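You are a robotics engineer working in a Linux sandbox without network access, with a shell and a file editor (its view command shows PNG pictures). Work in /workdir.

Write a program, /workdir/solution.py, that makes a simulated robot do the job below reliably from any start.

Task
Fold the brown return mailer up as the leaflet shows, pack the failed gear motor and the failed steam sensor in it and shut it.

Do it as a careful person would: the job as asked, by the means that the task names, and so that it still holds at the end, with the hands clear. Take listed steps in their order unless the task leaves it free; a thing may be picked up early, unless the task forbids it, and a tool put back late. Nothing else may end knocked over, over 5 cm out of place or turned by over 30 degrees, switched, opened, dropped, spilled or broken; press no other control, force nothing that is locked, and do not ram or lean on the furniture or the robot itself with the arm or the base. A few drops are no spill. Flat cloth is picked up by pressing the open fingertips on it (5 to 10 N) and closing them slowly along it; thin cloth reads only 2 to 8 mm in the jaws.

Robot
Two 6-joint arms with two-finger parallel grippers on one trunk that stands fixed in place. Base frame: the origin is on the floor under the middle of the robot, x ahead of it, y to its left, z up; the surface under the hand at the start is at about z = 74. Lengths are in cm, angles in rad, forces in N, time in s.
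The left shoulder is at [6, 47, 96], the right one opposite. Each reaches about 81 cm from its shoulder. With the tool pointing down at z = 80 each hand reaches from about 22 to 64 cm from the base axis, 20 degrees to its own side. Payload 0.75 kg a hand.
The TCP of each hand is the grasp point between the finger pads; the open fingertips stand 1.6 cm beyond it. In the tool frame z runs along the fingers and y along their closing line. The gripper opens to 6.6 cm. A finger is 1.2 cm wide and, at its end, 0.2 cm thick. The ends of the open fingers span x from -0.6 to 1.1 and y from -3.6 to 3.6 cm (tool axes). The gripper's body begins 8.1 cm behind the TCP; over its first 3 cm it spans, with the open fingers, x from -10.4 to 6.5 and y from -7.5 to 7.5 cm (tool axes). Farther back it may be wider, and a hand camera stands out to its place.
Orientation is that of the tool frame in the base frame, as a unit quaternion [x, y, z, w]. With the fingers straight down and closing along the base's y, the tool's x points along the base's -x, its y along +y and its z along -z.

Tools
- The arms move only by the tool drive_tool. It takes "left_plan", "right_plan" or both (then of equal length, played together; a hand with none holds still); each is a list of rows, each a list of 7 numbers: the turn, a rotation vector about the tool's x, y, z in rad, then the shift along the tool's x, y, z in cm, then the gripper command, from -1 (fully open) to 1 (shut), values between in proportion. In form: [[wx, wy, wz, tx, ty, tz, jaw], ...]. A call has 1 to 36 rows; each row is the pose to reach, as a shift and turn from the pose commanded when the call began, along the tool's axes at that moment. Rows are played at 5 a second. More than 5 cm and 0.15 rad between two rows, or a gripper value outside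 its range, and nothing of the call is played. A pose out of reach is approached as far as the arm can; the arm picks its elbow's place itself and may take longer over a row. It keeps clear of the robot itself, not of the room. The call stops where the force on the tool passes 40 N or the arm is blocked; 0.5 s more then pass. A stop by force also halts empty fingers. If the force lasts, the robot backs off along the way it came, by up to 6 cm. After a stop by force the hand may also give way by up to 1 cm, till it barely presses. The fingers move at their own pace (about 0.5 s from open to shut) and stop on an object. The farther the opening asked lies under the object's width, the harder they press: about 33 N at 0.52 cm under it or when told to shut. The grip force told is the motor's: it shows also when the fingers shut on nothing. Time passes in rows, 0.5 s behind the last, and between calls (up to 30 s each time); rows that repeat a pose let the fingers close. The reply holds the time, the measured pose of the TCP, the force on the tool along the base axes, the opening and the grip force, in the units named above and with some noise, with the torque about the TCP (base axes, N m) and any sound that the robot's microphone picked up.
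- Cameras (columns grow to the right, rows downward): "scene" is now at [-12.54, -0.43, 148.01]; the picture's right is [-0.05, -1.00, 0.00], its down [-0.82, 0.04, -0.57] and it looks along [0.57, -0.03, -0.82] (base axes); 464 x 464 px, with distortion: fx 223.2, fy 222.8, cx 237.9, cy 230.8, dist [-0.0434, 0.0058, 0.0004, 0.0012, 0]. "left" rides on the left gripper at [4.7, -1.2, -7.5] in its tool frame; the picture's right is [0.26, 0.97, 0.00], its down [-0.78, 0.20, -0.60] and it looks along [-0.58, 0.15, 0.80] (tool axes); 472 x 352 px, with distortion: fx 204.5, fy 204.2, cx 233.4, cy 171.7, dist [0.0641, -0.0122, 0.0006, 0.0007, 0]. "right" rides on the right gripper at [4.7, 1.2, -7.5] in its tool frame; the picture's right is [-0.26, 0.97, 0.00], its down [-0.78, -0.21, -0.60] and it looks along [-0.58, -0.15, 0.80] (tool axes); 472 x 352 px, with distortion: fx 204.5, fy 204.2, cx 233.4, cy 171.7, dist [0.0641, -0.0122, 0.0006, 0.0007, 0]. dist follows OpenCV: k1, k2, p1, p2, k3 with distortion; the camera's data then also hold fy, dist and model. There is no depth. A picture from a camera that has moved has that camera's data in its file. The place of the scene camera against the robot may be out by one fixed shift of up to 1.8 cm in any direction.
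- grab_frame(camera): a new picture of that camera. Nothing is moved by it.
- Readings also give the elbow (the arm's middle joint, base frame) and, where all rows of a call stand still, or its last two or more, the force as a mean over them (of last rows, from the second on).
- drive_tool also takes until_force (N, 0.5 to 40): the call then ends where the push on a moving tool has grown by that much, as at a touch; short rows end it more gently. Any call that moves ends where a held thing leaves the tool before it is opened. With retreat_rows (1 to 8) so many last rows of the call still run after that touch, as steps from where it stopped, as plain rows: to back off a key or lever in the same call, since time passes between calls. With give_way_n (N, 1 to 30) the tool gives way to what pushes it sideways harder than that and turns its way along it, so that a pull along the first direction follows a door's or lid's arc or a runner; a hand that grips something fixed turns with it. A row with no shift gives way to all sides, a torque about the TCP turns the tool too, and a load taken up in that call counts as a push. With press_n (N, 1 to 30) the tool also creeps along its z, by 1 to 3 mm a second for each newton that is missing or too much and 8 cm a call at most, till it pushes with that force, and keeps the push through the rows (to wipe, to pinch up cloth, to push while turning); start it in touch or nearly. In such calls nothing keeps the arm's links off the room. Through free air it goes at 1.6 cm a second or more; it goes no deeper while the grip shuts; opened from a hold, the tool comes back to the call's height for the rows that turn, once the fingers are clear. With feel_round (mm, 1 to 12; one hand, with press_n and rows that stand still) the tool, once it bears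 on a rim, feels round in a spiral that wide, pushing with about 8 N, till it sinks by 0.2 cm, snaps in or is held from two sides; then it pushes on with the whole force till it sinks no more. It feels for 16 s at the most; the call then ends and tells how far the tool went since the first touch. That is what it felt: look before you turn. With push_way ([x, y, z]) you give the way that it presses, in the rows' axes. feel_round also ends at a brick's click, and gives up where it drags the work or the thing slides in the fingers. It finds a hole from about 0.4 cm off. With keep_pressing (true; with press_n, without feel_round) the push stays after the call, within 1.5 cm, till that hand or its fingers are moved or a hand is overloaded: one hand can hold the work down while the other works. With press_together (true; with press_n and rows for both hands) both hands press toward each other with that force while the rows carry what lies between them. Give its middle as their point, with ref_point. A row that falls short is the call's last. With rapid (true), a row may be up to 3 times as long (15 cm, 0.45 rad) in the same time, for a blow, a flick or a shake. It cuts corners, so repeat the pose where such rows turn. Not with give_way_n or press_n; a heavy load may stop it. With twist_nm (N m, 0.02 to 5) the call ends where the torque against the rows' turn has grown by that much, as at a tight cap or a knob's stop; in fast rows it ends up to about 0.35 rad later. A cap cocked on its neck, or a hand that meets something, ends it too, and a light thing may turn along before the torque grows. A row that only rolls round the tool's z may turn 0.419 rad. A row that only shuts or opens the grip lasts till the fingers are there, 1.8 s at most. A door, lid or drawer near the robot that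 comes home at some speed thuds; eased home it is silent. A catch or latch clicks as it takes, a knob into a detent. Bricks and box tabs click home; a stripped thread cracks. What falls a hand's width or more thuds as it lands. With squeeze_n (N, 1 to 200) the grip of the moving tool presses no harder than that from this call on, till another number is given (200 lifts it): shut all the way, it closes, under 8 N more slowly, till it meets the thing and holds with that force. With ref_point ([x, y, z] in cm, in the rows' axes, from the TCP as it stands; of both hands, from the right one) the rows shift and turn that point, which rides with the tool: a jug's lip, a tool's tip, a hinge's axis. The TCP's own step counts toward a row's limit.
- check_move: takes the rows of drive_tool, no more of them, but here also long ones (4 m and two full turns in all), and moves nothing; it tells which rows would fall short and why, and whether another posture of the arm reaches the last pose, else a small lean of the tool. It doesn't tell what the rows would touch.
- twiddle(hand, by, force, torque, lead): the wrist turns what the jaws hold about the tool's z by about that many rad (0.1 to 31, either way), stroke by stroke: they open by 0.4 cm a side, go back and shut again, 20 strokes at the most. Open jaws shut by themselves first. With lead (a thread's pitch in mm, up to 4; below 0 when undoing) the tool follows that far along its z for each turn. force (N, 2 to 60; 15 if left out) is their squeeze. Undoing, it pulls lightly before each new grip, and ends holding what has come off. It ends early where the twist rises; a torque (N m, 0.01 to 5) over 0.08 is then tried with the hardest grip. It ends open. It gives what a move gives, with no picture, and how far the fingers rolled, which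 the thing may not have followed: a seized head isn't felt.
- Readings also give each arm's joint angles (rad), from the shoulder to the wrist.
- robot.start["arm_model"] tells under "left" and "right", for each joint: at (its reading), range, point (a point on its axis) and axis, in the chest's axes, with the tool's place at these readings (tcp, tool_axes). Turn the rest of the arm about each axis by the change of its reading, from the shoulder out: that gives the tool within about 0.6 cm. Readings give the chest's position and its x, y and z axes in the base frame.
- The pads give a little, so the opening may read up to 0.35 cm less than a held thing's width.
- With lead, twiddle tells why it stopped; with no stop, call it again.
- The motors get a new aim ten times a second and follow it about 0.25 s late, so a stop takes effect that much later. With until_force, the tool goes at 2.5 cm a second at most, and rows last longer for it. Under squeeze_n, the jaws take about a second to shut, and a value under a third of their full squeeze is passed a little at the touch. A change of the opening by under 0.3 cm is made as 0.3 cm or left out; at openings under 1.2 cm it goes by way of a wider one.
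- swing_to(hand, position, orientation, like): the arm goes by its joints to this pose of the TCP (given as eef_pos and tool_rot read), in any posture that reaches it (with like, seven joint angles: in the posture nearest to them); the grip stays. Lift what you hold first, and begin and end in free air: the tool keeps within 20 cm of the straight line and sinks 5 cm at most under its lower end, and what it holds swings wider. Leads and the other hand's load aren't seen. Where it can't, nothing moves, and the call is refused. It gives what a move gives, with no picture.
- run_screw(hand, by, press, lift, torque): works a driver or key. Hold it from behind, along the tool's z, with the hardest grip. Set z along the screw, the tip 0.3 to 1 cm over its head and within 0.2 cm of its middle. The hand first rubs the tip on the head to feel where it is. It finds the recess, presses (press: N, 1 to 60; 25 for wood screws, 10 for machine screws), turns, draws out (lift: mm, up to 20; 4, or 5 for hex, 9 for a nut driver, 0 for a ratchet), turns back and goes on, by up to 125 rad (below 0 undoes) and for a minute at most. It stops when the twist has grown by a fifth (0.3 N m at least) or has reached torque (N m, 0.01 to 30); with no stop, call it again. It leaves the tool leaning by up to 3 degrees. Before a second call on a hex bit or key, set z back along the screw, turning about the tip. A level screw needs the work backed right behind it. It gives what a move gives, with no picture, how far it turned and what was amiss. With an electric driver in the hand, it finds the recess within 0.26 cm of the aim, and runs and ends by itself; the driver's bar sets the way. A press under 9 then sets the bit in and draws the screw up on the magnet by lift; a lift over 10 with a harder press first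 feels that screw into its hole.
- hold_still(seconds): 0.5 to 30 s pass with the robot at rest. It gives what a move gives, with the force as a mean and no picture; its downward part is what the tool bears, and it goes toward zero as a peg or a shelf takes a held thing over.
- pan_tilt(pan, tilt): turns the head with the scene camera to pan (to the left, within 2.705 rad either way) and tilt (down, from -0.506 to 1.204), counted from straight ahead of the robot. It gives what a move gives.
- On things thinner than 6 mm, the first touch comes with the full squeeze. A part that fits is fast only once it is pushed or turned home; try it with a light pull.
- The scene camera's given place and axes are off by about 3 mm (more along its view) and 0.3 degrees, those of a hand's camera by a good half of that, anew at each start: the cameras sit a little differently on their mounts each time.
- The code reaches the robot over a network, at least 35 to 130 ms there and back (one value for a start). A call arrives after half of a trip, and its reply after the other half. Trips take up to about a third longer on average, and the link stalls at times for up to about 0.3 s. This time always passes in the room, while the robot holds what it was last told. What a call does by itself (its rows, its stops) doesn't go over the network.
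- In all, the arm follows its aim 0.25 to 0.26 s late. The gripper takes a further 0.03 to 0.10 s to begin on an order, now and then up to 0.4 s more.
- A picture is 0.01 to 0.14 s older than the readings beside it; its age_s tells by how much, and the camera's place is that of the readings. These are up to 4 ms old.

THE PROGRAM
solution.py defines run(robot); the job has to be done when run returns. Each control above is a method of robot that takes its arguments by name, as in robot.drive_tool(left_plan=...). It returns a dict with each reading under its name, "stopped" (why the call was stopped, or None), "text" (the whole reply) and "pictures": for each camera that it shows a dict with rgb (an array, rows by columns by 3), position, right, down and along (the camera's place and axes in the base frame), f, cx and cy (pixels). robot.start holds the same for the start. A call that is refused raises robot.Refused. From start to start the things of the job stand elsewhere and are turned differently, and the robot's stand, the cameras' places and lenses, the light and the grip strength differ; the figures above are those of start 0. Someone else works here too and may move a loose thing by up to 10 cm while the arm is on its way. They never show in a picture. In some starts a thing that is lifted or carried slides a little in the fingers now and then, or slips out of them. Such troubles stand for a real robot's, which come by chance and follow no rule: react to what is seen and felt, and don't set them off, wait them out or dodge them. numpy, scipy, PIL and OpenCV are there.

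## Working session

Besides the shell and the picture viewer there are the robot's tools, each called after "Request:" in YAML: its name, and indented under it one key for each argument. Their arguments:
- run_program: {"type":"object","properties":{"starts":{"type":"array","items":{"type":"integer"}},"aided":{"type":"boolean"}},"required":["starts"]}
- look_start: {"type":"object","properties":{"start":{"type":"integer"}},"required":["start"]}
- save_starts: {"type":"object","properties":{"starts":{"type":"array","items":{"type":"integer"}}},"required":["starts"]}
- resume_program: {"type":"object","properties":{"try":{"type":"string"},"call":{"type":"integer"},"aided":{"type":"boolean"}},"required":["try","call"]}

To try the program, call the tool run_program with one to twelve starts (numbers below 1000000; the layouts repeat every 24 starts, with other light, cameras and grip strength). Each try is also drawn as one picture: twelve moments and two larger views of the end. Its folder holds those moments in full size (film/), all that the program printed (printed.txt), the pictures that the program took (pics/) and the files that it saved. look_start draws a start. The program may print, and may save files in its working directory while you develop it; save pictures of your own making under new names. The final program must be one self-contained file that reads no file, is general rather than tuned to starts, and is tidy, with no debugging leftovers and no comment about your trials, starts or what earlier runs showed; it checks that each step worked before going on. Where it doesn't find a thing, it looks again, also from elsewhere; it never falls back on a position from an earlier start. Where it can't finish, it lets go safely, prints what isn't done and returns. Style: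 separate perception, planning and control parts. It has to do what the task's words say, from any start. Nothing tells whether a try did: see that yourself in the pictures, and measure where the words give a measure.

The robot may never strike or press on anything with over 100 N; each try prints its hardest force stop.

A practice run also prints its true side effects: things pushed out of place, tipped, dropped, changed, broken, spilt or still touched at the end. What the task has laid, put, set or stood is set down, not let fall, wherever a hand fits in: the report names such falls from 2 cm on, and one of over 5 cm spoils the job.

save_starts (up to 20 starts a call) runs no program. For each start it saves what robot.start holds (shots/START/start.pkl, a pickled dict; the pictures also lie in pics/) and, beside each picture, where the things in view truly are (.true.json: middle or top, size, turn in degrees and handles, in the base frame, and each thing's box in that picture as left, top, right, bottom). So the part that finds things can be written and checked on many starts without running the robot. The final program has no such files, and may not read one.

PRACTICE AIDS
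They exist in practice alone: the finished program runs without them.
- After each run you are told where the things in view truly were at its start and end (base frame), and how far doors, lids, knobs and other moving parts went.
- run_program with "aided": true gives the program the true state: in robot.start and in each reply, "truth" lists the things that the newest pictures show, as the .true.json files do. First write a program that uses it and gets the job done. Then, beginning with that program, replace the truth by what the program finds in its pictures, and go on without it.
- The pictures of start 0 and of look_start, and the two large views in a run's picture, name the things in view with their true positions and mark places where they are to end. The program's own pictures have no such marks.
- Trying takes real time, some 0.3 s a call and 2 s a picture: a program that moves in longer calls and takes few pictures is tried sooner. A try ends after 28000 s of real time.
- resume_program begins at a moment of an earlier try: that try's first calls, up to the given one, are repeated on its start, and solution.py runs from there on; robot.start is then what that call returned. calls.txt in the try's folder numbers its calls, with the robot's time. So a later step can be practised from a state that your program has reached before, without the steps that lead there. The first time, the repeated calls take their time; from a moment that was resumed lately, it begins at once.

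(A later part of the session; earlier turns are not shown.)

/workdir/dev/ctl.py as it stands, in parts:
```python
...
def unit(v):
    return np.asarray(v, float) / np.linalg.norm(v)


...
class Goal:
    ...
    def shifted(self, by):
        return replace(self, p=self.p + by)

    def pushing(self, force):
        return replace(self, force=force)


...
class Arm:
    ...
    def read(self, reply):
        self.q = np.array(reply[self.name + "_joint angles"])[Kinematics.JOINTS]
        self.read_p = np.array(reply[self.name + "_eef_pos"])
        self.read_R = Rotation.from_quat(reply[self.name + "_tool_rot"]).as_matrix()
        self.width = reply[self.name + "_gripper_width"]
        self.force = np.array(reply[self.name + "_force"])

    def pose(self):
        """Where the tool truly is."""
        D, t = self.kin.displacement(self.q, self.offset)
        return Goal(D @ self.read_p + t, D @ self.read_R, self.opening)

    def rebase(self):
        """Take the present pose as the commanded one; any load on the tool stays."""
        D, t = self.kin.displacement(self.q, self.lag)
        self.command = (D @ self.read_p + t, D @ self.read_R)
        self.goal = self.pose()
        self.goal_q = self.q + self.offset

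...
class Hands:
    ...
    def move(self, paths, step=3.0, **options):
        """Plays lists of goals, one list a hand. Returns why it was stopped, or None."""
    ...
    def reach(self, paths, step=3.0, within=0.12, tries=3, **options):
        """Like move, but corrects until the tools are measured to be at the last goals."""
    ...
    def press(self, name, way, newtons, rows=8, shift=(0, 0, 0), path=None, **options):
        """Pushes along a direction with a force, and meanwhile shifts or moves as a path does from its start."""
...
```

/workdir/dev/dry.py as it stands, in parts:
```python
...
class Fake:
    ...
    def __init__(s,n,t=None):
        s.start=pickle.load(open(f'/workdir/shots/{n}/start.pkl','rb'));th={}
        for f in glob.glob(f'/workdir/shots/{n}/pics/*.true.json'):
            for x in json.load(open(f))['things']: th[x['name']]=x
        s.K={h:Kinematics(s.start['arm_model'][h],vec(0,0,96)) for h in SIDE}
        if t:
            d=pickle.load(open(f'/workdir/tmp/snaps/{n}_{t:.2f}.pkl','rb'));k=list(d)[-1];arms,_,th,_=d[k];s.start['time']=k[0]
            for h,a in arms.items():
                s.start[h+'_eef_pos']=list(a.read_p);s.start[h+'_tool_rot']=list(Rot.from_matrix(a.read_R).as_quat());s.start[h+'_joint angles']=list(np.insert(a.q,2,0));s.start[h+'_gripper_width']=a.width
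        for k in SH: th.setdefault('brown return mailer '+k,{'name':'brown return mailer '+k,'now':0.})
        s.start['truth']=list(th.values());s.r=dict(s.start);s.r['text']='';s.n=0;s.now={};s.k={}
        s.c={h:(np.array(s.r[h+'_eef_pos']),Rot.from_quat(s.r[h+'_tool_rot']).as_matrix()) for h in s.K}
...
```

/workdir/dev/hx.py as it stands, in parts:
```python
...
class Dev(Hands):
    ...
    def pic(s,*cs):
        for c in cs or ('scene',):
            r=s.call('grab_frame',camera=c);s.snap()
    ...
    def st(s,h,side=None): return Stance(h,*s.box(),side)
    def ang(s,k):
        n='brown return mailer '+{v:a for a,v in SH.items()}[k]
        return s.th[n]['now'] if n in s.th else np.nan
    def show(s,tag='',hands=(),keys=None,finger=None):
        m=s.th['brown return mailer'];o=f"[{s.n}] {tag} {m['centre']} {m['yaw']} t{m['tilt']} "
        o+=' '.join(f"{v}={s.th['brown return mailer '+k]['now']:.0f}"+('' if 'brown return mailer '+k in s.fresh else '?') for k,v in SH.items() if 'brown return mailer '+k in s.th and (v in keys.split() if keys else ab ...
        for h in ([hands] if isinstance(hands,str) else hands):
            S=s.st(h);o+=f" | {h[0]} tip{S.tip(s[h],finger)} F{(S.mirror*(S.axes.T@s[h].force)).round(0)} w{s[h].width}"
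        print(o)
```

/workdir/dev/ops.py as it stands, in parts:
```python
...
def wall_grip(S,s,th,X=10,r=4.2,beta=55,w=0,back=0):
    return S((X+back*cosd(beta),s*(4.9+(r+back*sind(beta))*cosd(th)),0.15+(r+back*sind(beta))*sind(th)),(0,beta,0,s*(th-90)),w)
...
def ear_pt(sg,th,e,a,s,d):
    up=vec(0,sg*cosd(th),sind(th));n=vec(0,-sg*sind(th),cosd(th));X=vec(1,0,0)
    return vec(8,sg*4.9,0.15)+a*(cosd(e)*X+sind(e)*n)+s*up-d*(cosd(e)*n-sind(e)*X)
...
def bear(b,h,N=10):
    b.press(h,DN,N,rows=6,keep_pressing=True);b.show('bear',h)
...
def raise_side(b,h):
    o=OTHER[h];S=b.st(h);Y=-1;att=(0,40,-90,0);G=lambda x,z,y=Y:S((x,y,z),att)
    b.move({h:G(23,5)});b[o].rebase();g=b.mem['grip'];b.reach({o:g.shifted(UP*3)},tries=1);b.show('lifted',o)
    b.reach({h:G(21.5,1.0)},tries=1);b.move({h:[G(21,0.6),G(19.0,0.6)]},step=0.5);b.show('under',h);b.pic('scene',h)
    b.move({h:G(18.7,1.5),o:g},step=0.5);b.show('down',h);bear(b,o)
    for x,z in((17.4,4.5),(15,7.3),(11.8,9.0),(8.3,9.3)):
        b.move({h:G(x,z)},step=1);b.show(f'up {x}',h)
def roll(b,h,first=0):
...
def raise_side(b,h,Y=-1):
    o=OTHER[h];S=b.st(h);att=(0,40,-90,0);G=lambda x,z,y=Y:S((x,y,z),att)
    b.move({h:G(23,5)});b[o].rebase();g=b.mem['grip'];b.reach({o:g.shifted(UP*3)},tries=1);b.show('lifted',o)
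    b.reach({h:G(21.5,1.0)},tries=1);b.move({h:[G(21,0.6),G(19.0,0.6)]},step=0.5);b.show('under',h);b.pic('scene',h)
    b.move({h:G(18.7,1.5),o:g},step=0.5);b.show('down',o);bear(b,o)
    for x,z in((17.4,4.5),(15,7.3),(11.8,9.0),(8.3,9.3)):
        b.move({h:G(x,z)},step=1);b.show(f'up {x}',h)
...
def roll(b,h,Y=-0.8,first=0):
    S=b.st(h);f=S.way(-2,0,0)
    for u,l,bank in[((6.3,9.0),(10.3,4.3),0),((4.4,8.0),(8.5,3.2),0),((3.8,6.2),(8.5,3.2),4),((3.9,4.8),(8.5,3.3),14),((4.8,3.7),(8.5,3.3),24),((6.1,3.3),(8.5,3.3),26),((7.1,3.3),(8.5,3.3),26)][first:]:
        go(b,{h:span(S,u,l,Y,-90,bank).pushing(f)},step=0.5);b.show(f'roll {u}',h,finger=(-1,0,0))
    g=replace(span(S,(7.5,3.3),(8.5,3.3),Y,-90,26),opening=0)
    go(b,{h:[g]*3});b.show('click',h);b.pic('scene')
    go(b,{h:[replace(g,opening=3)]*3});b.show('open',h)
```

Request:
resume_program:
  try: "049_start23"
  call: 145
  aided: true

```text
start 23: the program ran to its end; ended at 271 s after 33 calls; force stops 0; side effects: wr box lid is still touched; picture: runs/054_start23/film.png
truly, at the start (base frame, cm): brown return mailer middle [35.1, -1.9, 74.1], turned -82.0 degrees; failed gear motor middle [39.5, 29.3, 74.9], turned -104.0 degrees; brown return mailer inside top [35.5, -1.9, 74.3], turned -82.0 degrees; failed steam sensor middle [30.6, -28.9, 74.9], turned -89.0 degrees; brown return mailer right inner wall middle [37.6, -19.4, 74.1], turned to -0.0 degrees (shut 90.0, open 0.0); brown return mailer right wall top middle [37.2, -16.2, 74.1], turned to -0.0 degrees (shut 90.0, open 0.0); brown return mailer right outer wall middle [36.7, -13.0, 74.1], turned to -0.0 degrees (shut 90.0, open 0.0); brown return mailer right front ear middle [29.0, -13.0, 74.1], turned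 to -0.0 degrees (shut 90.0, open 0.0); brown return mailer right back ear middle [44.1, -10.8, 74.1], turned to 0.0 degrees (shut 90.0, open 0.0); brown return mailer left inner wall middle [32.6, 15.5, 74.1], turned to -0.0 degrees (shut 90.0, open 0.0); brown return mailer left wall top middle [33.0, 12.4, 74.1], turned to -0.0 degrees (shut 90.0, open 0.0); brown return mailer left outer wall middle [33.5, 9.2, 74.1], turned to -0.0 degrees (shut 90.0, open 0.0); brown return mailer left front ear middle [26.1, 7.0, 74.1], turned to -0.0 degrees (shut 90.0, open 0.0); brown return mailer left back ear middle [41.2, 9.2, 74.1], turned to 0.0 degrees (shut 90.0, open 0.0); brown return mailer right lid wing middle [51.7, -8.9, 74.1], turned to 0.0 degrees (shut 90.0, open 0.0); brown return mailer front wall middle [27.4, -3.0, 74.1], turned to 0.0 degrees (shut 90.0, open 0.0)
truly, at the end (base frame, cm): brown return mailer middle [35.6, -0.3, 74.2], turned -91.0 degrees; failed gear motor middle [39.5, 29.3, 74.9], turned -104.0 degrees; brown return mailer inside top [36.0, -0.3, 74.3], turned -91.0 degrees; failed steam sensor middle [30.6, -28.9, 74.9], turned -89.0 degrees; brown return mailer left front ear middle [32.1, 8.1, 77.3], turned to 79.6 degrees (shut 90.0, open 0.0); brown return mailer right lid wing middle [40.7, -9.7, 84.6], turned to 0.2 degrees (shut 90.0, open 0.0); brown return mailer left back ear middle [38.9, 8.6, 77.1], turned to 64.5 degrees (shut 90.0, open 0.0); brown return mailer left outer wall middle [35.7, 10.9, 74.4], turned to 4.2 degrees (shut 90.0, open 0.0); brown return mailer right back ear middle [38.7, -9.0, 77.1], turned to 71.3 degrees (shut 90.0, open 0.0); brown return mailer left wall top middle [35.7, 14.1, 74.8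], turned to 27.9 degrees (shut 90.0, open 0.0); brown return mailer lid middle [40.8, -0.4, 84.7], turned to 9.7 degrees (shut 90.0, open 0.0); brown return mailer back wall middle [40.8, -0.4, 77.0], turned to 83.9 degrees (shut 90.0, open 0.0); brown return mailer front wall middle [30.0, -0.3, 76.9], turned to 76.1 degrees (shut 90.0, open 0.0); brown return mailer left inner wall middle [35.7, 16.7, 76.6], turned to 2.9 degrees (shut 90.0, open 0.0); brown return mailer left lid wing middle [40.9, 8.9, 84.7], turned to 0.1 degrees (shut 90.0, open 0.0); brown return mailer right front ear middle [32.0, -8.6, 77.3], turned to 80.9 degrees (shut 90.0, open 0.0)
truly, parts that move: brown return mailer right inner wall turns from 90 (shut) to 0 (open) degrees: -0 at the start, -0 to -0 on the way, -0 at the end; brown return mailer right wall top turns from 90 (shut) to 0 (open) degrees: -0 at the start, -0 to 0.1 on the way, 0.1 at the end; brown return mailer right outer wall turns from 90 (shut) to 0 (open) degrees: -0 at the start, -0 to 0.5 on the way, 0.4 at the end; brown return mailer right front ear turns from 90 (shut) to 0 (open) degrees: -0 at the start, -0 to 81 on the way, 80.9 at the end; brown return mailer right back ear turns from 90 (shut) to 0 (open) degrees: 0 at the start, 0 to 71.4 on the way, 71.3 at the end; brown return mailer left inner wall turns from 90 (shut) to 0 (open) degrees: -0 at the start, -0.4 to 17.3 on the way, 2.9 at the end; brown return mailer left wall top turns from 90 (shut) to 0 (open) degrees: -0 at the start, -0.5 to 62.8 on the way, 27.9 at the end; brown return mailer left outer wall turns from 90 (shut) to 0 (open) degrees: -0 at the start, -0 to 22.7 on the way, 4.2 at the end
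```

```bash
/workdir/dev/lg
```

```text
/workdir/runs/054_start23
snap (226.2, (29.34, 3.37, 79.02), (35.44, -21.25, 83.5)) (226.2, (29.34, 3.37, 79.02), (35.44, -21.25, 83.5)) 145
[146] bear [34.9, 0.1, 74.1] -90.0 t0 F=89 B=63 lfe=80 rfe=81 lbe=64 rbe=71 | l tip[ 2.13 -4.97  4.  ] F[ 6. -2. 10.] w0.22
[150] grip [35.0, 0.0, 74.1] -90.0 t0 F=89 B=63 lfe=80 rfe=81 lbe=64 rbe=71 | r tip[5.71 8.15 6.67] F[ 4. -5.  3.] w0.18
[152] upright [35.0, -0.1, 74.1] -90.0 t0 F=88 B=93 lfe=80 rfe=81 lbe=64 rbe=71 | r tip[5.71 4.46 7.42] F[-4.  6. -4.] w0.18
[154] released [34.9, -0.1, 74.2] -90.0 t0 F=80 B=93 lfe=80? rfe=81 lbe=64? rbe=71 | l tip[20.07 -0.23 15.49] F[-0.  0. -5.] w6.55
[155] rel [34.9, -0.1, 74.2] -90.0 t0 F=80 B=93 lfe=80? rfe=81 lbe=64 rbe=71 | r tip[5.74 4.51 7.45] F[-3.  5. -5.] w0.18
[158] lifted [35.0, 0.0, 75.7] -90.0 t17 F=80? B=75 lfe=80? rfe=81 lbe=64? rbe=71 | r tip[ 5.74  4.33 10.45] F[ 0.  1. -5.] w0.18
[160] under [35.6, -0.7, 75.7] -90.0 t17 F=80? B=76 lfe=80? rfe=81 lbe=64 rbe=71 | l tip[20.24 -0.72  0.5 ] F[ 7. -4.  4.] w0.0
[163] down [35.6, -0.8, 74.2] -90.0 t1 F=80? B=91 L=2 lfe=80? rfe=81 lbe=64 rbe=71 lo=4 lt=6 li=6 | r tip[5.64 4.66 7.6 ] F[ 6. -4.  4.] w0.18
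[164] bear [35.7, -0.8, 74.1] -90.0 t0 F=80? B=87 L=6 lfe=80? rfe=81 lbe=64 rbe=71 lo=4 lt=6 li=6 | r tip[5.68 5.12 7.46] F[11. -4. 12.] w0.18
[165] up 17.4 [35.6, -0.8, 74.1] -90.0 t0 F=80? B=87 L=6 lfe=80? rfe=81 lbe=64 rbe=71 lo=13 lt=13 li=12 | l tip[18.89 -0.78  4.43] F[ 5.  0. -5.] w0.0
[166] up 15 [35.5, -0.5, 74.2] -90.0 t0 F=80? B=85 L=8 lfe=80 rfe=81 lbe=65 rbe=71 lo=18 lt=34 li=17 | l tip[15.85 -0.89  7.07] F[ 2. -1. -6.] w0.0
[167] up 11.8 [35.5, -0.5, 74.2] -90.0 t0 F=80? B=84 L=10 lfe=80 rfe=81 lbe=66 rbe=71 lo=23 lt=63 li=17 | l tip[12.53 -0.83  8.87] F[ 1.  0. -5.] w0.0
[168] up 8.3 [35.5, -0.5, 74.2] -90.0 t0 F=80? B=84 L=10 lfe=80 rfe=81 lbe=64 rbe=71 lo=4 lt=28 li=3 | l tip[ 8.93 -1.11  9.16] F[ 3. -4.  2.] w0.0
[169] roll (6.3, 9.0) [35.5, -0.5, 74.2] -90.0 t0 F=80? B=84 L=10 lfe=80 rfe=81 lbe=64 rbe=71 lo=4 lt=28 li=3 | l tip[ 6.16 -0.99  9.02] F[ 4. -4.  3.] w6.14
[170] roll (4.4, 8.0) [35.5, -0.5, 74.2] -90.0 t0 F=80 B=84 L=10 lfe=87 rfe=81 lbe=64 rbe=71 lo=4 lt=28 li=3 | l tip[ 4.29 -0.94  8.  ] F[ 4. -4.  3.] w6.18
[171] roll (3.8, 6.2) [35.5, -0.5, 74.2] -90.0 t0 F=80 B=84 L=10 lfe=87 rfe=81 lbe=64 rbe=71 lo=4 lt=28 li=3? | l tip[ 3.63 -1.32  6.05] F[ 1.  1. -4.] w5.59
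[172] roll (3.9, 4.8) [35.5, -0.4, 74.2] -90.0 t0 F=79 B=84 L=10 lfe=87 rfe=81 lbe=64 rbe=71 lo=4 lt=28 li=3? | l tip[ 3.71 -1.19  4.79] F[ 4. -2.  2.] w4.77
[173] roll (4.8, 3.7) [35.5, -0.4, 74.2] -90.0 t0 F=77 B=84 L=10 lfe=88 rfe=81 lbe=64 rbe=71 lo=4 lt=28 li=3? | l tip[ 4.45 -1.11  3.66] F[ 7. -3.  3.] w3.74
[174] roll (6.1, 3.3) [35.5, -0.4, 74.2] -90.0 t0 F=77 B=84 L=10 lfe=87 rfe=81 lbe=64 rbe=71 lo=4 lt=28 li=3 | l tip[ 5.9  -0.9   3.28] F[ 6. -3.  2.] w2.41
[175] roll (7.1, 3.3) [35.5, -0.4, 74.2] -90.0 t0 F=77 B=84 L=10 lfe=86 rfe=81 lbe=64 rbe=71 lo=4 lt=28 li=3 | l tip[ 7.01 -0.97  2.88] F[-7.  4. -5.] w1.41
[176] click [35.6, -0.3, 74.2] -90.0 t0 F=76 B=84 L=10 lfe=90 rfe=81 lbe=64 rbe=71 lo=4 lt=28 li=3 | l tip[ 7.93 -0.95  2.96] F[-9.  3.  1.] w0.18
[178] open [35.6, -0.3, 74.2] -91.0 t0 F=76 B=84 L=10 lfe=80 rfe=81 lbe=64 rbe=71 lo=4 lt=28 li=3 | l tip[ 7.92 -1.07  2.98] F[ 1. -1.  0.] w3.0
```

```bash
cd /workdir; cat >> dev/ops.py <<'E'
def ear(b,h,sg,e0=0,th=88,to=140):
    S=b.st(h);att=(0,40,-90,0)
    G=lambda e,d=0.7,a=3.2:S(ear_pt(sg,th,e,a,2.2,d),att)
    b.move({h:G(e0,1.6,3.2).shifted(S.way(5,0,3))});b.reach({h:G(e0,1.6)},tries=1,within=0.3);b.show('ear',h)
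    for a0,a1 in((e0,120),(120,to)):
        b.move({h:[G(e).pushing((1+e/70)*unit(G(e+1).p-G(e).p)) for e in np.linspace(a0,a1,(a1-a0)//10+1)[1:]]},step=0.7);b.show(f'ear {a1}',h)
    b.move({h:[G(120),G(100),G(80,1,3.5),G(80,4,3.5).shifted(UP*2)]},step=1.5);b.show('off',h)
E
cat > solution.py <<'E'
import sys; sys.path.insert(0,'/workdir/dev')
from ops import *
def run(robot):
    b=Dev(robot,23)
    b.mem['grip']=b.mem['grip'].pushing(b.st(R_).way(0,-2,0));b.move({R_:b.mem['grip']})
    bear(b,R_)
    ear(b,L,1,60,90)
    raise_side(b,L,-0.5);roll(b,L,-0.8)
E
W=1 python dev/dry.py 23 $(grep '^155 ' runs/054_start23/calls.txt | cut -d' ' -f2) | grep -v '^\['
```

```text
snap (240.6, (np.float64(30.12), np.float64(3.31), np.float64(78.98)), (np.float64(35.32), np.float64(-8.03), np.float64(78.96))) (240.6, (30.12, 3.31, 78.98), (35.32, -8.03, 78.96)) 160
   watch 161 right: right inner/f:-1.2@0.2 right front ear/f:-0.4@0.1 right top/f:-0.1@0.1 right inner/B:0.0@0.1 right outer/f:0.1@0.1 HAND:-5.0@0.4 front/f:-0.7@0.5Traceback (most recent call last):
  File "/workdir/dev/dry.py", line 62, in <module>
    runpy.run_path('/workdir/solution.py')['run'](f);print('time',f.r['time'])
    ~~~~~~~~~~~~~~~~~~~~~~~~~~~~~~~~~~~~~~~~~~~~~^^^
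  File "/workdir/solution.py", line 5, in run
    b.mem['grip']=b.mem['grip'].pushing(b.st(R_).way(0,-2,0));b.move({R_:b.mem['grip']})
                                                              ~~~~~~^^^^^^^^^^^^^^^^^^^^
  File "/workdir/dev/hx.py", line 52, in f
    try:r=getattr(Hands,name)(s,*a,**k)
          ~~~~~~~~~~~~~~~~~~~^^^^^^^^^^
  File "/workdir/dev/ctl.py", line 196, in move
    rows[name] += [(*self[name].command_for(goal), goal.opening) for goal in goals]
                     ~~~~~~~~~~~~~~~~~~~~~~^^^^^^
  File "/workdir/dev/ctl.py", line 149, in command_for
    raise Trouble(f"the {self.name} hand cannot reach {goal.p.round(1)}")
ctl.Trouble: the right hand cannot reach [29.9  3.  79.3]
```

```bash
cd /workdir; python - <<'E'
s=open('dev/dry.py').read()
s=s.replace("k=list(d)[-1];","k=[x for x in d if len(sys.argv)<4 or d[x][1]==int(sys.argv[3])][-1];")
open('dev/dry.py','w').write(s)
E
cat > dev/pre <<'E'
#!/bin/bash
# pre RUN CALL : dry run from there
cd /workdir; d=$(ls -d runs/$1_*|head -1); s=${d##*start}
W=${W-1} python dev/dry.py $s $(grep "^$2 " $d/calls.txt | cut -d' ' -f2) $2 2>&1 | grep -v '^\[' | grep -v '^snap'
E
chmod +x dev/pre; dev/pre 054 155
```

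```text
Traceback (most recent call last):
  File "/workdir/dev/dry.py", line 58, in <module>
    f=Fake(int(sys.argv[1]),float(sys.argv[2]) if len(sys.argv)>2 else None)
  File "/workdir/dev/dry.py", line 15, in __init__
    d=pickle.load(open(f'/workdir/tmp/snaps/{n}_{t:.2f}.pkl','rb'));k=[x for x in d if len(sys.argv)<4 or d[x][1]==int(sys.argv[3])][-1];arms,_,th,_=d[k];s.start['time']=k[0]
                                                                      ~~~~~~~~~~~~~~~~~~~~~~~~~~~~~~~~~~~~~~~~~~~~~~~~~~~~~~~~~~~~~~^^^^
IndexError: list index out of range
```

```bash
cd /workdir; sed -n '150,160p' runs/054_start23/calls.txt; ls -t tmp/snaps | head -40 | tr '\n' ' '
```

```text
150 234.4 s drive_tool
151 236.2 s drive_tool
152 237.0 s drive_tool
153 237.8 s drive_tool
154 240.5 s drive_tool
155 240.6 s grab_frame
156 243.7 s drive_tool
157 244.5 s drive_tool
158 245.3 s drive_tool
159 246.3 s drive_tool
160 248.3 s drive_tool
23_270.90.pkl 23_268.90.pkl 23_267.60.pkl 23_266.60.pkl 23_265.60.pkl 23_264.40.pkl 23_262.70.pkl 23_261.50.pkl 23_259.90.pkl 23_258.10.pkl 23_256.60.pkl 23_255.20.pkl 23_253.70.pkl 23_252.30.pkl 23_250.50.pkl 23_248.30.pkl 23_246.30.pkl 23_245.30.pkl 23_243.70.pkl 23_240.50.pkl 23_237.80.pkl 23_237.00.pkl 23_236.20.pkl 23_234.40.pkl 23_233.20.pkl 23_232.00.pkl 23_228.00.pkl 23_226.20.pkl 23_278.30.pkl 23_276.60.pkl 23_275.20.pkl 23_273.60.pkl 23_272.20.pkl 23_269.60.pkl 23_268.10.pkl 23_264.30.pkl 23_260.20.pkl 23_257.60.pkl 23_256.80.pkl 23_253.90.pkl 
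```

```bash
cd /workdir; sed -i 's/or d\[x\]\[1\]==int(sys.argv\[3\])/or abs(d[x][1]-int(sys.argv[3]))<=1/' dev/dry.py; dev/pre 054 154
```

```text
   watch 156 right: lid/f:-0.4@1.0 right wing/f:-0.4@1.0
   watch 160 left: left back ear/f:-0.8@6.0 left wing/f:0.1@6.0
   watch 161 left: left back ear/f:-0.9@2.0 left wing/f:-0.4@2.0 left wing/B:0.0@2.0
   watch 162 left: left back ear/f:-0.8@1.0 left wing/f:0.1@1.0
   watch 164 right: right wing/f:-0.8@0.3 lid/f:-0.6@0.7
   watch 167 left: TABLE:0.1@1.0 left inner/f:0.1@1.5
   watch 170 right: lid/f:-0.4@1.0 right wing/f:-0.4@1.0
   watch 177 left: left front ear/f:-0.2@1.0
   watch 178 left: left front ear/f:-0.3@1.0
   watch 179 left: left front ear/f:-0.3@1.0
   watch 180 left: left front ear/f:-0.3@1.0 flap/B:0.2@1.0
   watch 181 left: left front ear/f:-0.4@1.0
   watch 182 left: left front ear/f:-0.4@1.0
   watch 183 left: left front ear/f:-0.6@1.0
time 276.40000000000003
```

Request:
resume_program:
  try: "054_start23"
  call: 154
  aided: true

```text
start 23: the program ran to its end; ended at 281 s after 31 calls; force stops 0; side effects: wr box lid is still touched; picture: runs/055_start23/film.png
truly, at the start (base frame, cm): brown return mailer middle [35.1, -1.9, 74.1], turned -82.0 degrees; failed gear motor middle [39.5, 29.3, 74.9], turned -104.0 degrees; brown return mailer inside top [35.5, -1.9, 74.3], turned -82.0 degrees; failed steam sensor middle [30.6, -28.9, 74.9], turned -89.0 degrees; brown return mailer right inner wall middle [37.6, -19.4, 74.1], turned to -0.0 degrees (shut 90.0, open 0.0); brown return mailer right wall top middle [37.2, -16.2, 74.1], turned to -0.0 degrees (shut 90.0, open 0.0); brown return mailer right outer wall middle [36.7, -13.0, 74.1], turned to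 -0.0 degrees (shut 90.0, open 0.0); brown return mailer right front ear middle [29.0, -13.0, 74.1], turned to -0.0 degrees (shut 90.0, open 0.0); brown return mailer right back ear middle [44.1, -10.8, 74.1], turned to 0.0 degrees (shut 90.0, open 0.0); brown return mailer left inner wall middle [32.6, 15.5, 74.1], turned to -0.0 degrees (shut 90.0, open 0.0); brown return mailer left wall top middle [33.0, 12.4, 74.1], turned to -0.0 degrees (shut 90.0, open 0.0); brown return mailer left outer wall middle [33.5, 9.2, 74.1], turned to -0.0 degrees (shut 90.0, open 0.0); brown return mailer left front ear middle [26.1, 7.0, 74.1], turned to -0.0 degrees (shut 90.0, open 0.0); brown return mailer left back ear middle [41.2, 9.2, 74.1], turned to 0.0 degrees (shut 90.0, open 0.0); brown return mailer right lid wing middle [51.7, -8.9, 74.1], turned to 0.0 degrees (shut 90.0, open 0.0); brown return mailer front wall middle [27.4, -3.0, 74.1], turned to 0.0 degrees (shut 90.0, open 0.0)
truly, at the end (base frame, cm): brown return mailer middle [34.1, 0.2, 74.2], turned -89.0 degrees; failed gear motor middle [39.5, 29.3, 74.9], turned -104.0 degrees; brown return mailer inside top [34.5, 0.2, 74.3], turned -89.0 degrees; failed steam sensor middle [30.6, -28.9, 74.9], turned -89.0 degrees; brown return mailer left front ear middle [30.5, 8.5, 77.3], turned to 79.6 degrees (shut 90.0, open 0.0); brown return mailer right lid wing middle [39.5, -9.0, 84.7], turned to 0.2 degrees (shut 90.0, open 0.0); brown return mailer left back ear middle [37.1, 9.1, 77.1], turned to 68.0 degrees (shut 90.0, open 0.0); brown return mailer left outer wall middle [33.9, 11.4, 74.4], turned to 5.2 degrees (shut 90.0, open 0.0); brown return mailer right back ear middle [37.4, -8.4, 77.1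], turned to 71.3 degrees (shut 90.0, open 0.0); brown return mailer left wall top middle [33.8, 14.6, 74.9], turned to 25.1 degrees (shut 90.0, open 0.0); brown return mailer lid middle [39.3, 0.3, 84.7], turned to 9.1 degrees (shut 90.0, open 0.0); brown return mailer back wall middle [39.3, 0.3, 77.1], turned to 84.2 degrees (shut 90.0, open 0.0); brown return mailer front wall middle [28.6, 0.1, 77.0], turned to 77.5 degrees (shut 90.0, open 0.0); brown return mailer left inner wall middle [33.8, 17.2, 76.7], turned to 4.9 degrees (shut 90.0, open 0.0); brown return mailer left lid wing middle [39.2, 9.6, 84.7], turned to -1.1 degrees (shut 90.0, open 0.0); brown return mailer right front ear middle [30.8, -8.2, 77.3], turned to 80.9 degrees (shut 90.0, open 0.0)
truly, parts that move: brown return mailer right inner wall turns from 90 (shut) to 0 (open) degrees: -0 at the start, -0 to -0 on the way, -0 at the end; brown return mailer right wall top turns from 90 (shut) to 0 (open) degrees: -0 at the start, -0 to 0.1 on the way, 0.1 at the end; brown return mailer right outer wall turns from 90 (shut) to 0 (open) degrees: -0 at the start, -0 to 0.6 on the way, 0.6 at the end; brown return mailer right front ear turns from 90 (shut) to 0 (open) degrees: -0 at the start, -0 to 81 on the way, 80.9 at the end; brown return mailer right back ear turns from 90 (shut) to 0 (open) degrees: 0 at the start, 0 to 71.4 on the way, 71.3 at the end; brown return mailer left inner wall turns from 90 (shut) to 0 (open) degrees: -0 at the start, -0.1 to 19.9 on the way, 4.9 at the end; brown return mailer left wall top turns from 90 (shut) to 0 (open) degrees: -0 at the start, -0.2 to 56 on the way, 25.1 at the end; brown return mailer left outer wall turns from 90 (shut) to 0 (open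) degrees: -0 at the start, -0 to 24.4 on the way, 5.2 at the end
```

```bash
/workdir/dev/lg
```

```text
/workdir/runs/055_start23
snap (240.5, (34.68, 20.37, 90.9), (40.26, -7.69, 82.73)) (240.5, (34.69, 20.37, 90.86), (40.25, -7.7, 82.72)) 155
[157] bear [34.3, 0.4, 74.2] -90.0 t0 F=80 B=90 L=4 lfe=80? rfe=81 lbe=64 rbe=71 | r tip[5.71 4.76 7.45] F[ 6. -5. 13.] w0.18
[159] ear [34.3, 0.4, 74.2] -90.0 t0 F=80? B=90 L=4 lfe=80 rfe=81 lbe=64 rbe=71 | l tip[11.01  3.01  2.47] F[ 3. -4.  3.] w0.0
[160] ear 120 [34.3, 0.4, 74.2] -90.0 t0 F=80? B=90 L=4 lfe=80 rfe=81 lbe=116 rbe=71 | l tip[6.81 1.84 2.56] F[ 5. -4.  4.] w0.0
[161] ear 140 [34.6, 0.6, 74.2] -92.0 t0 F=80 B=89 L=5 lfe=80 rfe=81 lbe=132 rbe=71 lw=-8 | l tip[6.09 2.46 2.6 ] F[ 7. -6.  4.] w0.0
[162] off [34.6, 0.6, 74.2] -92.0 t0 F=80? B=89 L=5 lfe=80 rfe=81 lbe=68 rbe=71 lw=-1 | l tip[12.5   1.27  4.2 ] F[-3.  5. -6.] w0.0
[165] lifted [33.8, 0.1, 75.5] -89.0 t13 F=80? B=79 lfe=80? rfe=81 lbe=68? rbe=71 lo=2 lw=-1? | r tip[ 5.45  4.42 10.1 ] F[-4.  6. -5.] w0.18
[168] under [34.0, -0.2, 75.6] -88.0 t14 F=80? B=79 lfe=80? rfe=81 lbe=68 rbe=71 lo=2 lw=-1? | l tip[20.19  1.69  0.6 ] F[ 4. -3.  4.] w0.0
[171] down [34.0, -0.2, 74.3] -88.0 t1 F=80? B=90 L=3 lfe=80? rfe=81 lbe=68 rbe=71 lo=6 lt=5 li=4 lw=-1? | r tip[5.63 4.84 7.75] F[ 8. -5.  8.] w0.18
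[172] bear [34.1, -0.2, 74.2] -88.0 t0 F=80? B=86 L=7 lfe=80? rfe=81 lbe=68 rbe=71 lo=5 lt=5 li=4 lw=-1? | r tip[5.77 5.18 7.41] F[ 9. -5. 12.] w0.18
[173] up 17.4 [34.1, -0.2, 74.2] -88.0 t0 F=80? B=86 L=7 lfe=80? rfe=81 lbe=68 rbe=71 lo=12 lt=13 li=12 lw=-1? | l tip[18.83  1.54  4.35] F[ 3.  2. -5.] w0.0
[174] up 15 [34.0, -0.1, 74.2] -88.0 t0 F=80? B=86 L=7 lfe=80 rfe=81 lbe=68 rbe=71 lo=20 lt=29 li=20 lw=-1 | l tip[16.12  1.39  7.19] F[ 2.  1. -5.] w0.0
[175] up 11.8 [34.0, 0.0, 74.2] -88.0 t0 F=80? B=84 L=9 lfe=80 rfe=81 lbe=70 rbe=71 lo=24 lt=56 li=20 lw=-1 | l tip[12.79  1.    8.91] F[ 1.  1. -3.] w0.0
[176] up 8.3 [34.0, 0.0, 74.2] -88.0 t0 F=80? B=84 L=9 lfe=80 rfe=81 lbe=68 rbe=71 lo=5 lt=25 li=5 lw=-1 | l tip[9.14 0.55 9.21] F[ 4. -4.  3.] w0.0
[177] roll (6.3, 9.0) [34.0, 0.0, 74.2] -88.0 t0 F=80? B=84 L=9 lfe=80 rfe=81 lbe=68 rbe=71 lo=5 lt=25 li=5 lw=-1 | l tip[ 6.23 -1.18  9.02] F[0. 0. 2.] w6.18
[178] roll (4.4, 8.0) [34.0, 0.1, 74.2] -88.0 t0 F=80 B=84 L=9 lfe=86 rfe=81 lbe=68 rbe=71 lo=5 lt=25 li=5 lw=-1 | l tip[ 4.27 -1.01  7.97] F[ 4. -4.  3.] w6.18
[179] roll (3.8, 6.2) [34.0, 0.1, 74.2] -88.0 t0 F=79 B=84 L=9 lfe=85 rfe=81 lbe=68 rbe=71 lo=5 lt=25 li=5? lw=-1 | l tip[ 3.67 -1.31  5.97] F[ 0.  1. -4.] w5.59
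[180] roll (3.9, 4.8) [34.0, 0.1, 74.2] -88.0 t0 F=78 B=84 L=9 lfe=87 rfe=81 lbe=68 rbe=71 lo=5 lt=25 li=5? lw=-1 | l tip[ 3.8  -1.39  4.79] F[ 6. -4.  2.] w4.74
[181] roll (4.8, 3.7) [34.0, 0.1, 74.2] -88.0 t0 F=78 B=84 L=9 lfe=87 rfe=81 lbe=68 rbe=71 lo=5 lt=25 li=5? lw=-1 | l tip[ 4.59 -1.29  3.66] F[ 6. -2.  2.] w3.74
[182] roll (6.1, 3.3) [34.0, 0.1, 74.2] -88.0 t0 F=77 B=84 L=9 lfe=87 rfe=81 lbe=68 rbe=71 lo=5 lt=25 li=5 lw=-1 | l tip[ 5.87 -1.05  3.33] F[ 6. -3.  2.] w2.44
[183] roll (7.1, 3.3) [34.0, 0.1, 74.2] -88.0 t0 F=77 B=84 L=9 lfe=87 rfe=81 lbe=68 rbe=71 lo=5 lt=25 li=5 lw=-1 | l tip[ 6.98 -1.2   2.93] F[-8.  3. -4.] w1.37
[184] click [34.1, 0.2, 74.2] -89.0 t0 F=78 B=84 L=9 lfe=90 rfe=81 lbe=68 rbe=71 lo=5 lt=25 li=5 lw=-1 | l tip[ 7.9  -1.24  2.93] F[-8.  3.  1.] w0.18
[186] open [34.1, 0.2, 74.2] -89.0 t0 F=78 B=84 L=9 lfe=80 rfe=81 lbe=68 rbe=71 lo=5 lt=25 li=5 lw=-1 | l tip[ 8.14 -1.06  2.89] F[-7.  3. -3.] w3.0
```

```bash
cd /workdir; cat > solution.py <<'E'
import sys; sys.path.insert(0,'/workdir/dev')
from ops import *
def run(robot):
    b=Dev(robot,23);o=R_;h=L;S=b.st(o)
    G=lambda th:wall_grip(S,1,th,5.8,7.3,30)
    b.mem['grip']=G(74);b.move({o:[G(85),G(74)]});b.show('lean',o)
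    raise_side(b,L,-0.5)
    b[o].rebase();S=b.st(o);b.move({o:[G(x).pushing(DN*8+S.way(0,-1.5,0)) for x in (78,84,90,94)]});b.show('upright',o);th=94
    for i in range(3):
        if hx.DRY or b.ang('B')>=89:break
        th+=91-b.ang('B');b.move({o:G(th).pushing(DN*8+S.way(0,-1.5,0))});b.show('upright',o)
    roll(b,L,-0.8)
E
dev/pre 054 154
```

```text
   watch 156 right: right wing/f:-1.0@1.5 lid/f:-0.4@1.0
   watch 158 right: right wing/f:-0.3@1.0
   watch 160 left: TABLE:0.1@1.0 left inner/f:0.1@1.5
   watch 163 right: right wing/f:-0.3@0.3
   watch 169 right: right wing/f:-1.2@2.0 lid/f:-0.6@4.0
   watch 171 left: left front ear/f:-0.2@1.0
   watch 172 left: left front ear/f:-0.3@1.0
   watch 173 left: left front ear/f:-0.3@1.0
   watch 174 left: left front ear/f:-0.3@1.0 flap/B:0.2@1.0
   watch 175 left: left front ear/f:-0.4@1.0
   watch 176 left: left front ear/f:-0.4@1.0
   watch 177 left: left front ear/f:-0.6@1.0
time 269.0000000000001
```

Request:
resume_program:
  try: "054_start23"
  call: 154
  aided: true

```text
start 23: the program ran to its end; ended at 273 s after 26 calls; force stops 0; side effects: wr box lid is still touched; wr box left inner is still touched; wr box flap is still touched; picture: runs/056_start23/film.png
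truly, at the start (base frame, cm): brown return mailer middle [35.1, -1.9, 74.1], turned -82.0 degrees; failed gear motor middle [39.5, 29.3, 74.9], turned -104.0 degrees; brown return mailer inside top [35.5, -1.9, 74.3], turned -82.0 degrees; failed steam sensor middle [30.6, -28.9, 74.9], turned -89.0 degrees; brown return mailer right inner wall middle [37.6, -19.4, 74.1], turned to -0.0 degrees (shut 90.0, open 0.0); brown return mailer right wall top middle [37.2, -16.2, 74.1], turned to -0.0 degrees (shut 90.0, open 0.0); brown return mailer right outer wall middle [36.7, -13.0, 74.1], turned to -0.0 degrees (shut 90.0, open 0.0); brown return mailer right front ear middle [29.0, -13.0, 74.1], turned to -0.0 degrees (shut 90.0, open 0.0); brown return mailer right back ear middle [44.1, -10.8, 74.1], turned to 0.0 degrees (shut 90.0, open 0.0); brown return mailer left inner wall middle [32.6, 15.5, 74.1], turned to -0.0 degrees (shut 90.0, open 0.0); brown return mailer left wall top middle [33.0, 12.4, 74.1], turned to -0.0 degrees (shut 90.0, open 0.0); brown return mailer left outer wall middle [33.5, 9.2, 74.1], turned to -0.0 degrees (shut 90.0, open 0.0); brown return mailer left front ear middle [26.1, 7.0, 74.1], turned to -0.0 degrees (shut 90.0, open 0.0); brown return mailer left back ear middle [41.2, 9.2, 74.1], turned to 0.0 degrees (shut 90.0, open 0.0); brown return mailer right lid wing middle [51.7, -8.9, 74.1], turned to 0.0 degrees (shut 90.0, open 0.0); brown return mailer front wall middle [27.4, -3.0, 74.1], turned to 0.0 degrees (shut 90.0, open 0.0)
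truly, at the end (base frame, cm): brown return mailer middle [34.5, -0.5, 74.3], turned -88.0 degrees; failed gear motor middle [39.5, 29.3, 74.9], turned -104.0 degrees; brown return mailer inside top [34.9, -0.5, 74.4], turned -88.0 degrees; failed steam sensor middle [30.6, -28.9, 74.9], turned -89.0 degrees; brown return mailer left outer wall middle [34.1, 7.8, 77.4], turned to 89.8 degrees (shut 90.0, open 0.0); brown return mailer left inner wall middle [34.2, 6.8, 77.8], turned to 112.6 degrees (shut 90.0, open 0.0); brown return mailer left wall top middle [34.1, 7.4, 80.4], turned to 59.3 degrees (shut 90.0, open 0.0); brown return mailer right lid wing middle [39.0, -9.8, 84.6], turned to 0.2 degrees (shut 90.0, open 0.0); brown return mailer left back ear middle [36.8, 7.5, 77.1], turned to 89.5 degrees (shut 90.0, open 0.0); brown return mailer left front ear middle [30.8, 7.3, 77.5], turned to 89.4 degrees (shut 90.0, open 0.0); brown return mailer right back ear middle [37.6, -9.1, 76.8], turned to 71.3 degrees (shut 90.0, open 0.0); brown return mailer lid middle [38.7, -0.5, 84.8], turned to 5.2 degrees (shut 90.0, open 0.0); brown return mailer left lid wing middle [38.3, 8.8, 85.0], turned to -1.2 degrees (shut 90.0, open 0.0); brown return mailer back wall middle [39.3, -0.4, 77.2], turned to 91.5 degrees (shut 90.0, open 0.0); brown return mailer right front ear middle [31.4, -9.0, 77.3], turned to 80.9 degrees (shut 90.0, open 0.0); brown return mailer right outer wall middle [34.9, -11.8, 74.2], turned to 1.6 degrees (shut 90.0, open 0.0)
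truly, parts that move: brown return mailer right inner wall turns from 90 (shut) to 0 (open) degrees: -0 at the start, -0 to -0 on the way, -0 at the end; brown return mailer right wall top turns from 90 (shut) to 0 (open) degrees: -0 at the start, -0 to 0.1 on the way, 0.1 at the end; brown return mailer right outer wall turns from 90 (shut) to 0 (open) degrees: -0 at the start, -0 to 1.6 on the way, 1.6 at the end; brown return mailer right front ear turns from 90 (shut) to 0 (open) degrees: -0 at the start, -0 to 81 on the way, 80.9 at the end; brown return mailer right back ear turns from 90 (shut) to 0 (open) degrees: 0 at the start, 0 to 71.3 on the way, 71.3 at the end; brown return mailer left inner wall turns from 90 (shut) to 0 (open) degrees: -0 at the start, -0 to 116.9 on the way, 112.6 at the end; brown return mailer left wall top turns from 90 (shut) to 0 (open) degrees: -0 at the start, -0 to 63.3 on the way, 59.3 at the end; brown return mailer left outer wall turns from 90 (shut) to 0 (open) degrees: -0 at the start, -0 to 90.5 on the way, 89.8 at the end
```

```bash
/workdir/dev/lg
```

```text
/workdir/runs/056_start23
snap (240.5, (34.68, 20.37, 90.9), (40.26, -7.69, 82.73)) (240.5, (34.68, 20.37, 90.9), (40.26, -7.69, 82.73)) 155
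[156] lean [34.9, -0.2, 74.3] -91.0 t1 F=80 B=74 lfe=80? rfe=81 lbe=64? rbe=71 | r tip[5.67 6.91 7.34] F[ 3. -6.  3.] w0.18
[159] lifted [35.1, -0.1, 76.7] -90.0 t5 F=80? B=69 lfe=80? rfe=81 lbe=64? rbe=71 | r tip[ 5.78  6.74 10.18] F[-1.  3. -5.] w0.18
[162] under [35.4, -0.4, 76.8] -90.0 t6 F=80? B=69 lfe=80 rfe=81 lbe=64? rbe=71 | l tip[19.52 -0.58  0.48] F[ 4. -4.  4.] w0.0
[165] down [35.5, -0.4, 74.3] -90.0 t1 F=80? B=74 lfe=80 rfe=81 lbe=64 rbe=71 lo=10 lt=6 li=5 | r tip[5.74 6.75 7.4 ] F[ 4. -5.  3.] w0.18
[166] bear [35.4, -0.4, 74.3] -90.0 t2 F=80? B=70 L=6 lfe=80 rfe=81 lbe=64 rbe=71 lo=10 lt=6 li=5 | r tip[5.67 7.54 6.99] F[ 6. -3. 11.] w0.18
[167] up 17.4 [35.4, -0.4, 74.3] -90.0 t2 F=80? B=68 L=8 lfe=80 rfe=81 lbe=64 rbe=71 lo=20 lt=10 li=10 | l tip[17.88 -0.75  4.28] F[ 0.  3. -6.] w0.0
[168] up 15 [35.4, -0.3, 74.2] -90.0 t0 F=80? B=66 L=9 lfe=80 rfe=81 lbe=64 rbe=71 lo=39 lt=9 li=9 | l tip[15.31 -0.83  7.03] F[ 0.  0. -5.] w0.0
[169] up 11.8 [35.4, -0.3, 74.2] -90.0 t0 F=80? B=65 L=9 lfe=81 rfe=81 lbe=74 rbe=71 lo=62 lt=8 li=7 | l tip[12.15 -0.86  8.75] F[ 2. -1. -6.] w0.0
[170] up 8.3 [35.4, -0.3, 74.2] -90.0 t0 F=80? B=64 L=10 lfe=88 rfe=81 lbe=87 rbe=71 lo=84 lt=7 li=6 | l tip[ 8.72 -0.91  9.05] F[ 4. -4.  2.] w0.0
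[171] upright [35.1, -0.4, 74.2] -90.0 t0 F=80? B=93 lfe=88 rfe=81 lbe=89 rbe=71 lo=85 lt=6 li=5 lw=-10 | r tip[5.76 4.52 7.39] F[-4. 11. 11.] w0.18
[172] roll (6.3, 9.0) [34.9, -0.5, 74.3] -89.0 t1 F=80? B=91 L=2 lfe=90 rfe=81 lbe=90 rbe=71 lo=90 lt=14 li=10 ro=2 lw=-2 | l tip[7.13 0.18 9.  ] F[7. 1. 7.] w6.14
[173] roll (4.4, 8.0) [34.8, -0.6, 74.2] -89.0 t1 F=78 B=91 L=4 lfe=90 rfe=81 lbe=90 rbe=71 lo=90 lt=51 li=12 ro=2 lw=-2 | l tip[ 4.9  -0.17  8.07] F[ 6. -2.  4.] w6.18
[174] roll (3.8, 6.2) [34.7, -0.6, 74.1] -89.0 t0 F=78 B=91 L=4 lfe=90 rfe=81 lbe=90 rbe=71 lo=90 lt=63 li=29 lw=-2 | l tip[ 3.93 -0.4   6.35] F[0. 0. 0.] w5.62
[175] roll (3.9, 4.8) [34.7, -0.6, 74.1] -89.0 t0 F=78 B=91 L=4 lfe=90 rfe=81 lbe=90 rbe=71 lo=90 lt=63 li=51 lw=-1 | l tip[ 3.83 -0.61  4.96] F[ 5. -3.  4.] w4.85
[176] roll (4.8, 3.7) [34.7, -0.6, 74.2] -89.0 t0 F=78 B=92 L=5 lfe=90 rfe=81 lbe=90 rbe=71 lo=90 lt=62 li=82 lw=-1 | l tip[5.35 0.12 3.75] F[10. -3.  6.] w3.74
[177] roll (6.1, 3.3) [34.8, -0.6, 74.2] -89.0 t0 F=78 B=92 L=5 lfe=89 rfe=81 lbe=89 rbe=71 lo=89 lt=62 li=107 lw=-1 | l tip[6.96 0.66 3.55] F[13. -3.  7.] w2.41
[178] roll (7.1, 3.3) [34.7, -0.6, 74.2] -88.0 t1 F=79 B=92 L=5 lfe=90 rfe=81 lbe=90 rbe=71 lo=90 lt=63 li=117 lw=-1 | l tip[7.43 0.65 3.51] F[-7.  5. -3.] w1.52
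[179] click [34.5, -0.5, 74.3] -88.0 t1 F=79 B=92 L=6 lfe=90 rfe=81 lbe=90 rbe=71 lo=90 lt=63 li=117 ro=2 lw=-1 | l tip[7.86 0.53 3.64] F[-10.   6.   0.] w0.89
[181] open [34.5, -0.5, 74.3] -88.0 t1 F=79? B=92 L=5 lfe=89 rfe=81 lbe=90 rbe=71 lo=90 lt=59 li=113 ro=2 lw=-1 | l tip[8.47 0.51 3.39] F[-0.  1.  0.] w3.0
```

```bash
cd /workdir; cat > solution.py <<'E'
import sys; sys.path.insert(0,'/workdir/dev')
from ops import *
def run(robot):
    b=Dev(robot,23);o=L;h=R_;S=b.st(o);th=b.ang('B')
    b.press(h,DN,15,rows=5,keep_pressing=True);b.show('bear',h)
    G=lambda th,w=0,back=0:wall_grip(S,1,th,5.3,6.6,30,w,back)
    b.reach({o:[G(th,3.5,13),G(th,3.5,7.5)]},tries=1,within=0.3);b.reach({o:G(th,3.5)},tries=1,within=0.2);b.move({o:[G(th)]*2});b.show('grip',o)
    for x in (70,76,82,88,94,100):
        b.move({o:G(x).pushing(DN*10+S.way(0,-3,0))});b.show(f'upright {x}',o)
    b.pic('scene');b.show('pushed',h)
    b[h].rebase();p=b[h].pose()
    for w in(1.6,0,2.4,0):
        b.move({h:[replace(p,opening=w)]*3});b.show(f'w {w}',h)
    b.move({h:[replace(p,opening=0)]*3},squeeze_n=200);b.show(f'hard',h)
    b.pic('scene')
E
dev/pre 053 171
```

```text
   watch 176 left: left wing/B:0.1@1.0
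   watch 177 left: lid/f:-0.2@1.0 back/f:-0.1@1.0 left wing/f:-0.1@1.0 left wing/B:0.1@1.0
   watch 178 left: left wing/f:-1.0@1.0 lid/f:-0.5@1.0 back/f:-0.0@1.0 left wing/B:0.1@1.0
   watch 179 left: left wing/f:-1.0@1.0 left wing/B:0.2@1.0 back/f:0.3@1.0
   watch 180 left: left wing/f:-0.1@1.0
   watch 185 right: front/f:-0.5@1.0 right outer/f:0.3@1.0
   watch 186 right: front/f:-0.5@1.0 right outer/f:-0.4@1.0 right inner/f:-0.4@1.0 right top/f:-0.3@1.0 right front ear/f:-0.2@1.0
   watch 187 right: front/f:-0.5@1.0
   watch 188 right: front/f:-0.5@1.0 right outer/f:-0.4@1.0 right inner/f:-0.4@1.0 right top/f:-0.3@1.0 right front ear/f:-0.2@1.0
   watch 189 right: front/f:-0.5@1.0 right outer/f:-0.4@1.0 right inner/f:-0.4@1.0 right top/f:-0.3@1.0 right front ear/f:-0.2@1.0
time 276.8
```

Request:
resume_program:
  try: "053_start23"
  call: 171
  aided: true

```text
start 23: the program ran to its end; ended at 281 s after 17 calls; force stops 0; side effects: wr box back is still touched; wr box lid is still touched; wr box right side is still touched; wr box right inner is still touched; picture: runs/057_start23/film.png
truly, at the start (base frame, cm): brown return mailer middle [35.1, -1.9, 74.1], turned -82.0 degrees; failed gear motor middle [39.5, 29.3, 74.9], turned -104.0 degrees; brown return mailer inside top [35.5, -1.9, 74.3], turned -82.0 degrees; failed steam sensor middle [30.6, -28.9, 74.9], turned -89.0 degrees; brown return mailer right inner wall middle [37.6, -19.4, 74.1], turned to -0.0 degrees (shut 90.0, open 0.0); brown return mailer right wall top middle [37.2, -16.2, 74.1], turned to -0.0 degrees (shut 90.0, open 0.0); brown return mailer right outer wall middle [36.7, -13.0, 74.1], turned to -0.0 degrees (shut 90.0, open 0.0); brown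 return mailer right front ear middle [29.0, -13.0, 74.1], turned to -0.0 degrees (shut 90.0, open 0.0); brown return mailer right back ear middle [44.1, -10.8, 74.1], turned to 0.0 degrees (shut 90.0, open 0.0); brown return mailer left inner wall middle [32.6, 15.5, 74.1], turned to -0.0 degrees (shut 90.0, open 0.0); brown return mailer left wall top middle [33.0, 12.4, 74.1], turned to -0.0 degrees (shut 90.0, open 0.0); brown return mailer left outer wall middle [33.5, 9.2, 74.1], turned to -0.0 degrees (shut 90.0, open 0.0); brown return mailer left front ear middle [26.1, 7.0, 74.1], turned to -0.0 degrees (shut 90.0, open 0.0); brown return mailer left back ear middle [41.2, 9.2, 74.1], turned to 0.0 degrees (shut 90.0, open 0.0); brown return mailer right lid wing middle [51.7, -8.9, 74.1], turned to 0.0 degrees (shut 90.0, open 0.0); brown return mailer front wall middle [27.4, -3.0, 74.1], turned to 0.0 degrees (shut 90.0, open 0.0)
truly, at the end (base frame, cm): brown return mailer middle [33.7, 0.6, 74.1], turned -84.0 degrees; failed gear motor middle [39.5, 29.3, 74.9], turned -104.0 degrees; brown return mailer inside top [34.1, 0.6, 74.3], turned -84.0 degrees; failed steam sensor middle [30.6, -28.9, 74.9], turned -89.0 degrees; brown return mailer right inner wall middle [34.5, -7.1, 77.5], turned to 120.8 degrees (shut 90.0, open 0.0); brown return mailer right outer wall middle [34.6, -7.7, 77.1], turned to 90.4 degrees (shut 90.0, open 0.0); brown return mailer right front ear middle [31.4, -7.7, 77.2], turned to 89.8 degrees (shut 90.0, open 0.0); brown return mailer right wall top middle [34.6, -7.4, 80.1], turned to 58.6 degrees (shut 90.0, open 0.0); brown return mailer left lid wing middle [38.5, 10.5, 84.3], turned to 0.1 degrees (shut 90.0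, open 0.0); brown return mailer left back ear middle [36.7, 9.9, 77.4], turned to 64.2 degrees (shut 90.0, open 0.0); brown return mailer lid middle [39.6, 1.2, 84.3], turned to 29.7 degrees (shut 90.0, open 0.0); brown return mailer back wall middle [39.5, 1.2, 76.9], turned to 71.1 degrees (shut 90.0, open 0.0); brown return mailer front wall middle [28.4, 0.0, 77.0], turned to 81.6 degrees (shut 90.0, open 0.0); brown return mailer right lid wing middle [40.6, -8.0, 84.3], turned to 0.2 degrees (shut 90.0, open 0.0); brown return mailer left outer wall middle [32.5, 11.8, 74.2], turned to 0.5 degrees (shut 90.0, open 0.0); brown return mailer left front ear middle [29.6, 8.6, 77.2], turned to 79.4 degrees (shut 90.0, open 0.0)
truly, parts that move: brown return mailer right inner wall turns from 90 (shut) to 0 (open) degrees: -0 at the start, -0 to 121 on the way, 120.8 at the end; brown return mailer right wall top turns from 90 (shut) to 0 (open) degrees: -0 at the start, -0 to 75.9 on the way, 58.6 at the end; brown return mailer right outer wall turns from 90 (shut) to 0 (open) degrees: -0 at the start, -0 to 90.4 on the way, 90.4 at the end; brown return mailer right front ear turns from 90 (shut) to 0 (open) degrees: -0 at the start, -0 to 90.1 on the way, 89.8 at the end; brown return mailer right back ear turns from 90 (shut) to 0 (open) degrees: 0 at the start, 0 to 90.1 on the way, 89.7 at the end; brown return mailer left inner wall turns from 90 (shut) to 0 (open) degrees: -0 at the start, -0 to -0 on the way, -0 at the end; brown return mailer left wall top turns from 90 (shut) to 0 (open) degrees: -0 at the start, -0 to -0 on the way, -0 at the end; brown return mailer left outer wall turns from 90 (shut) to 0 (open) degrees: -0 at the start, -0 to 0.7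 on the way, 0.5 at the end
```

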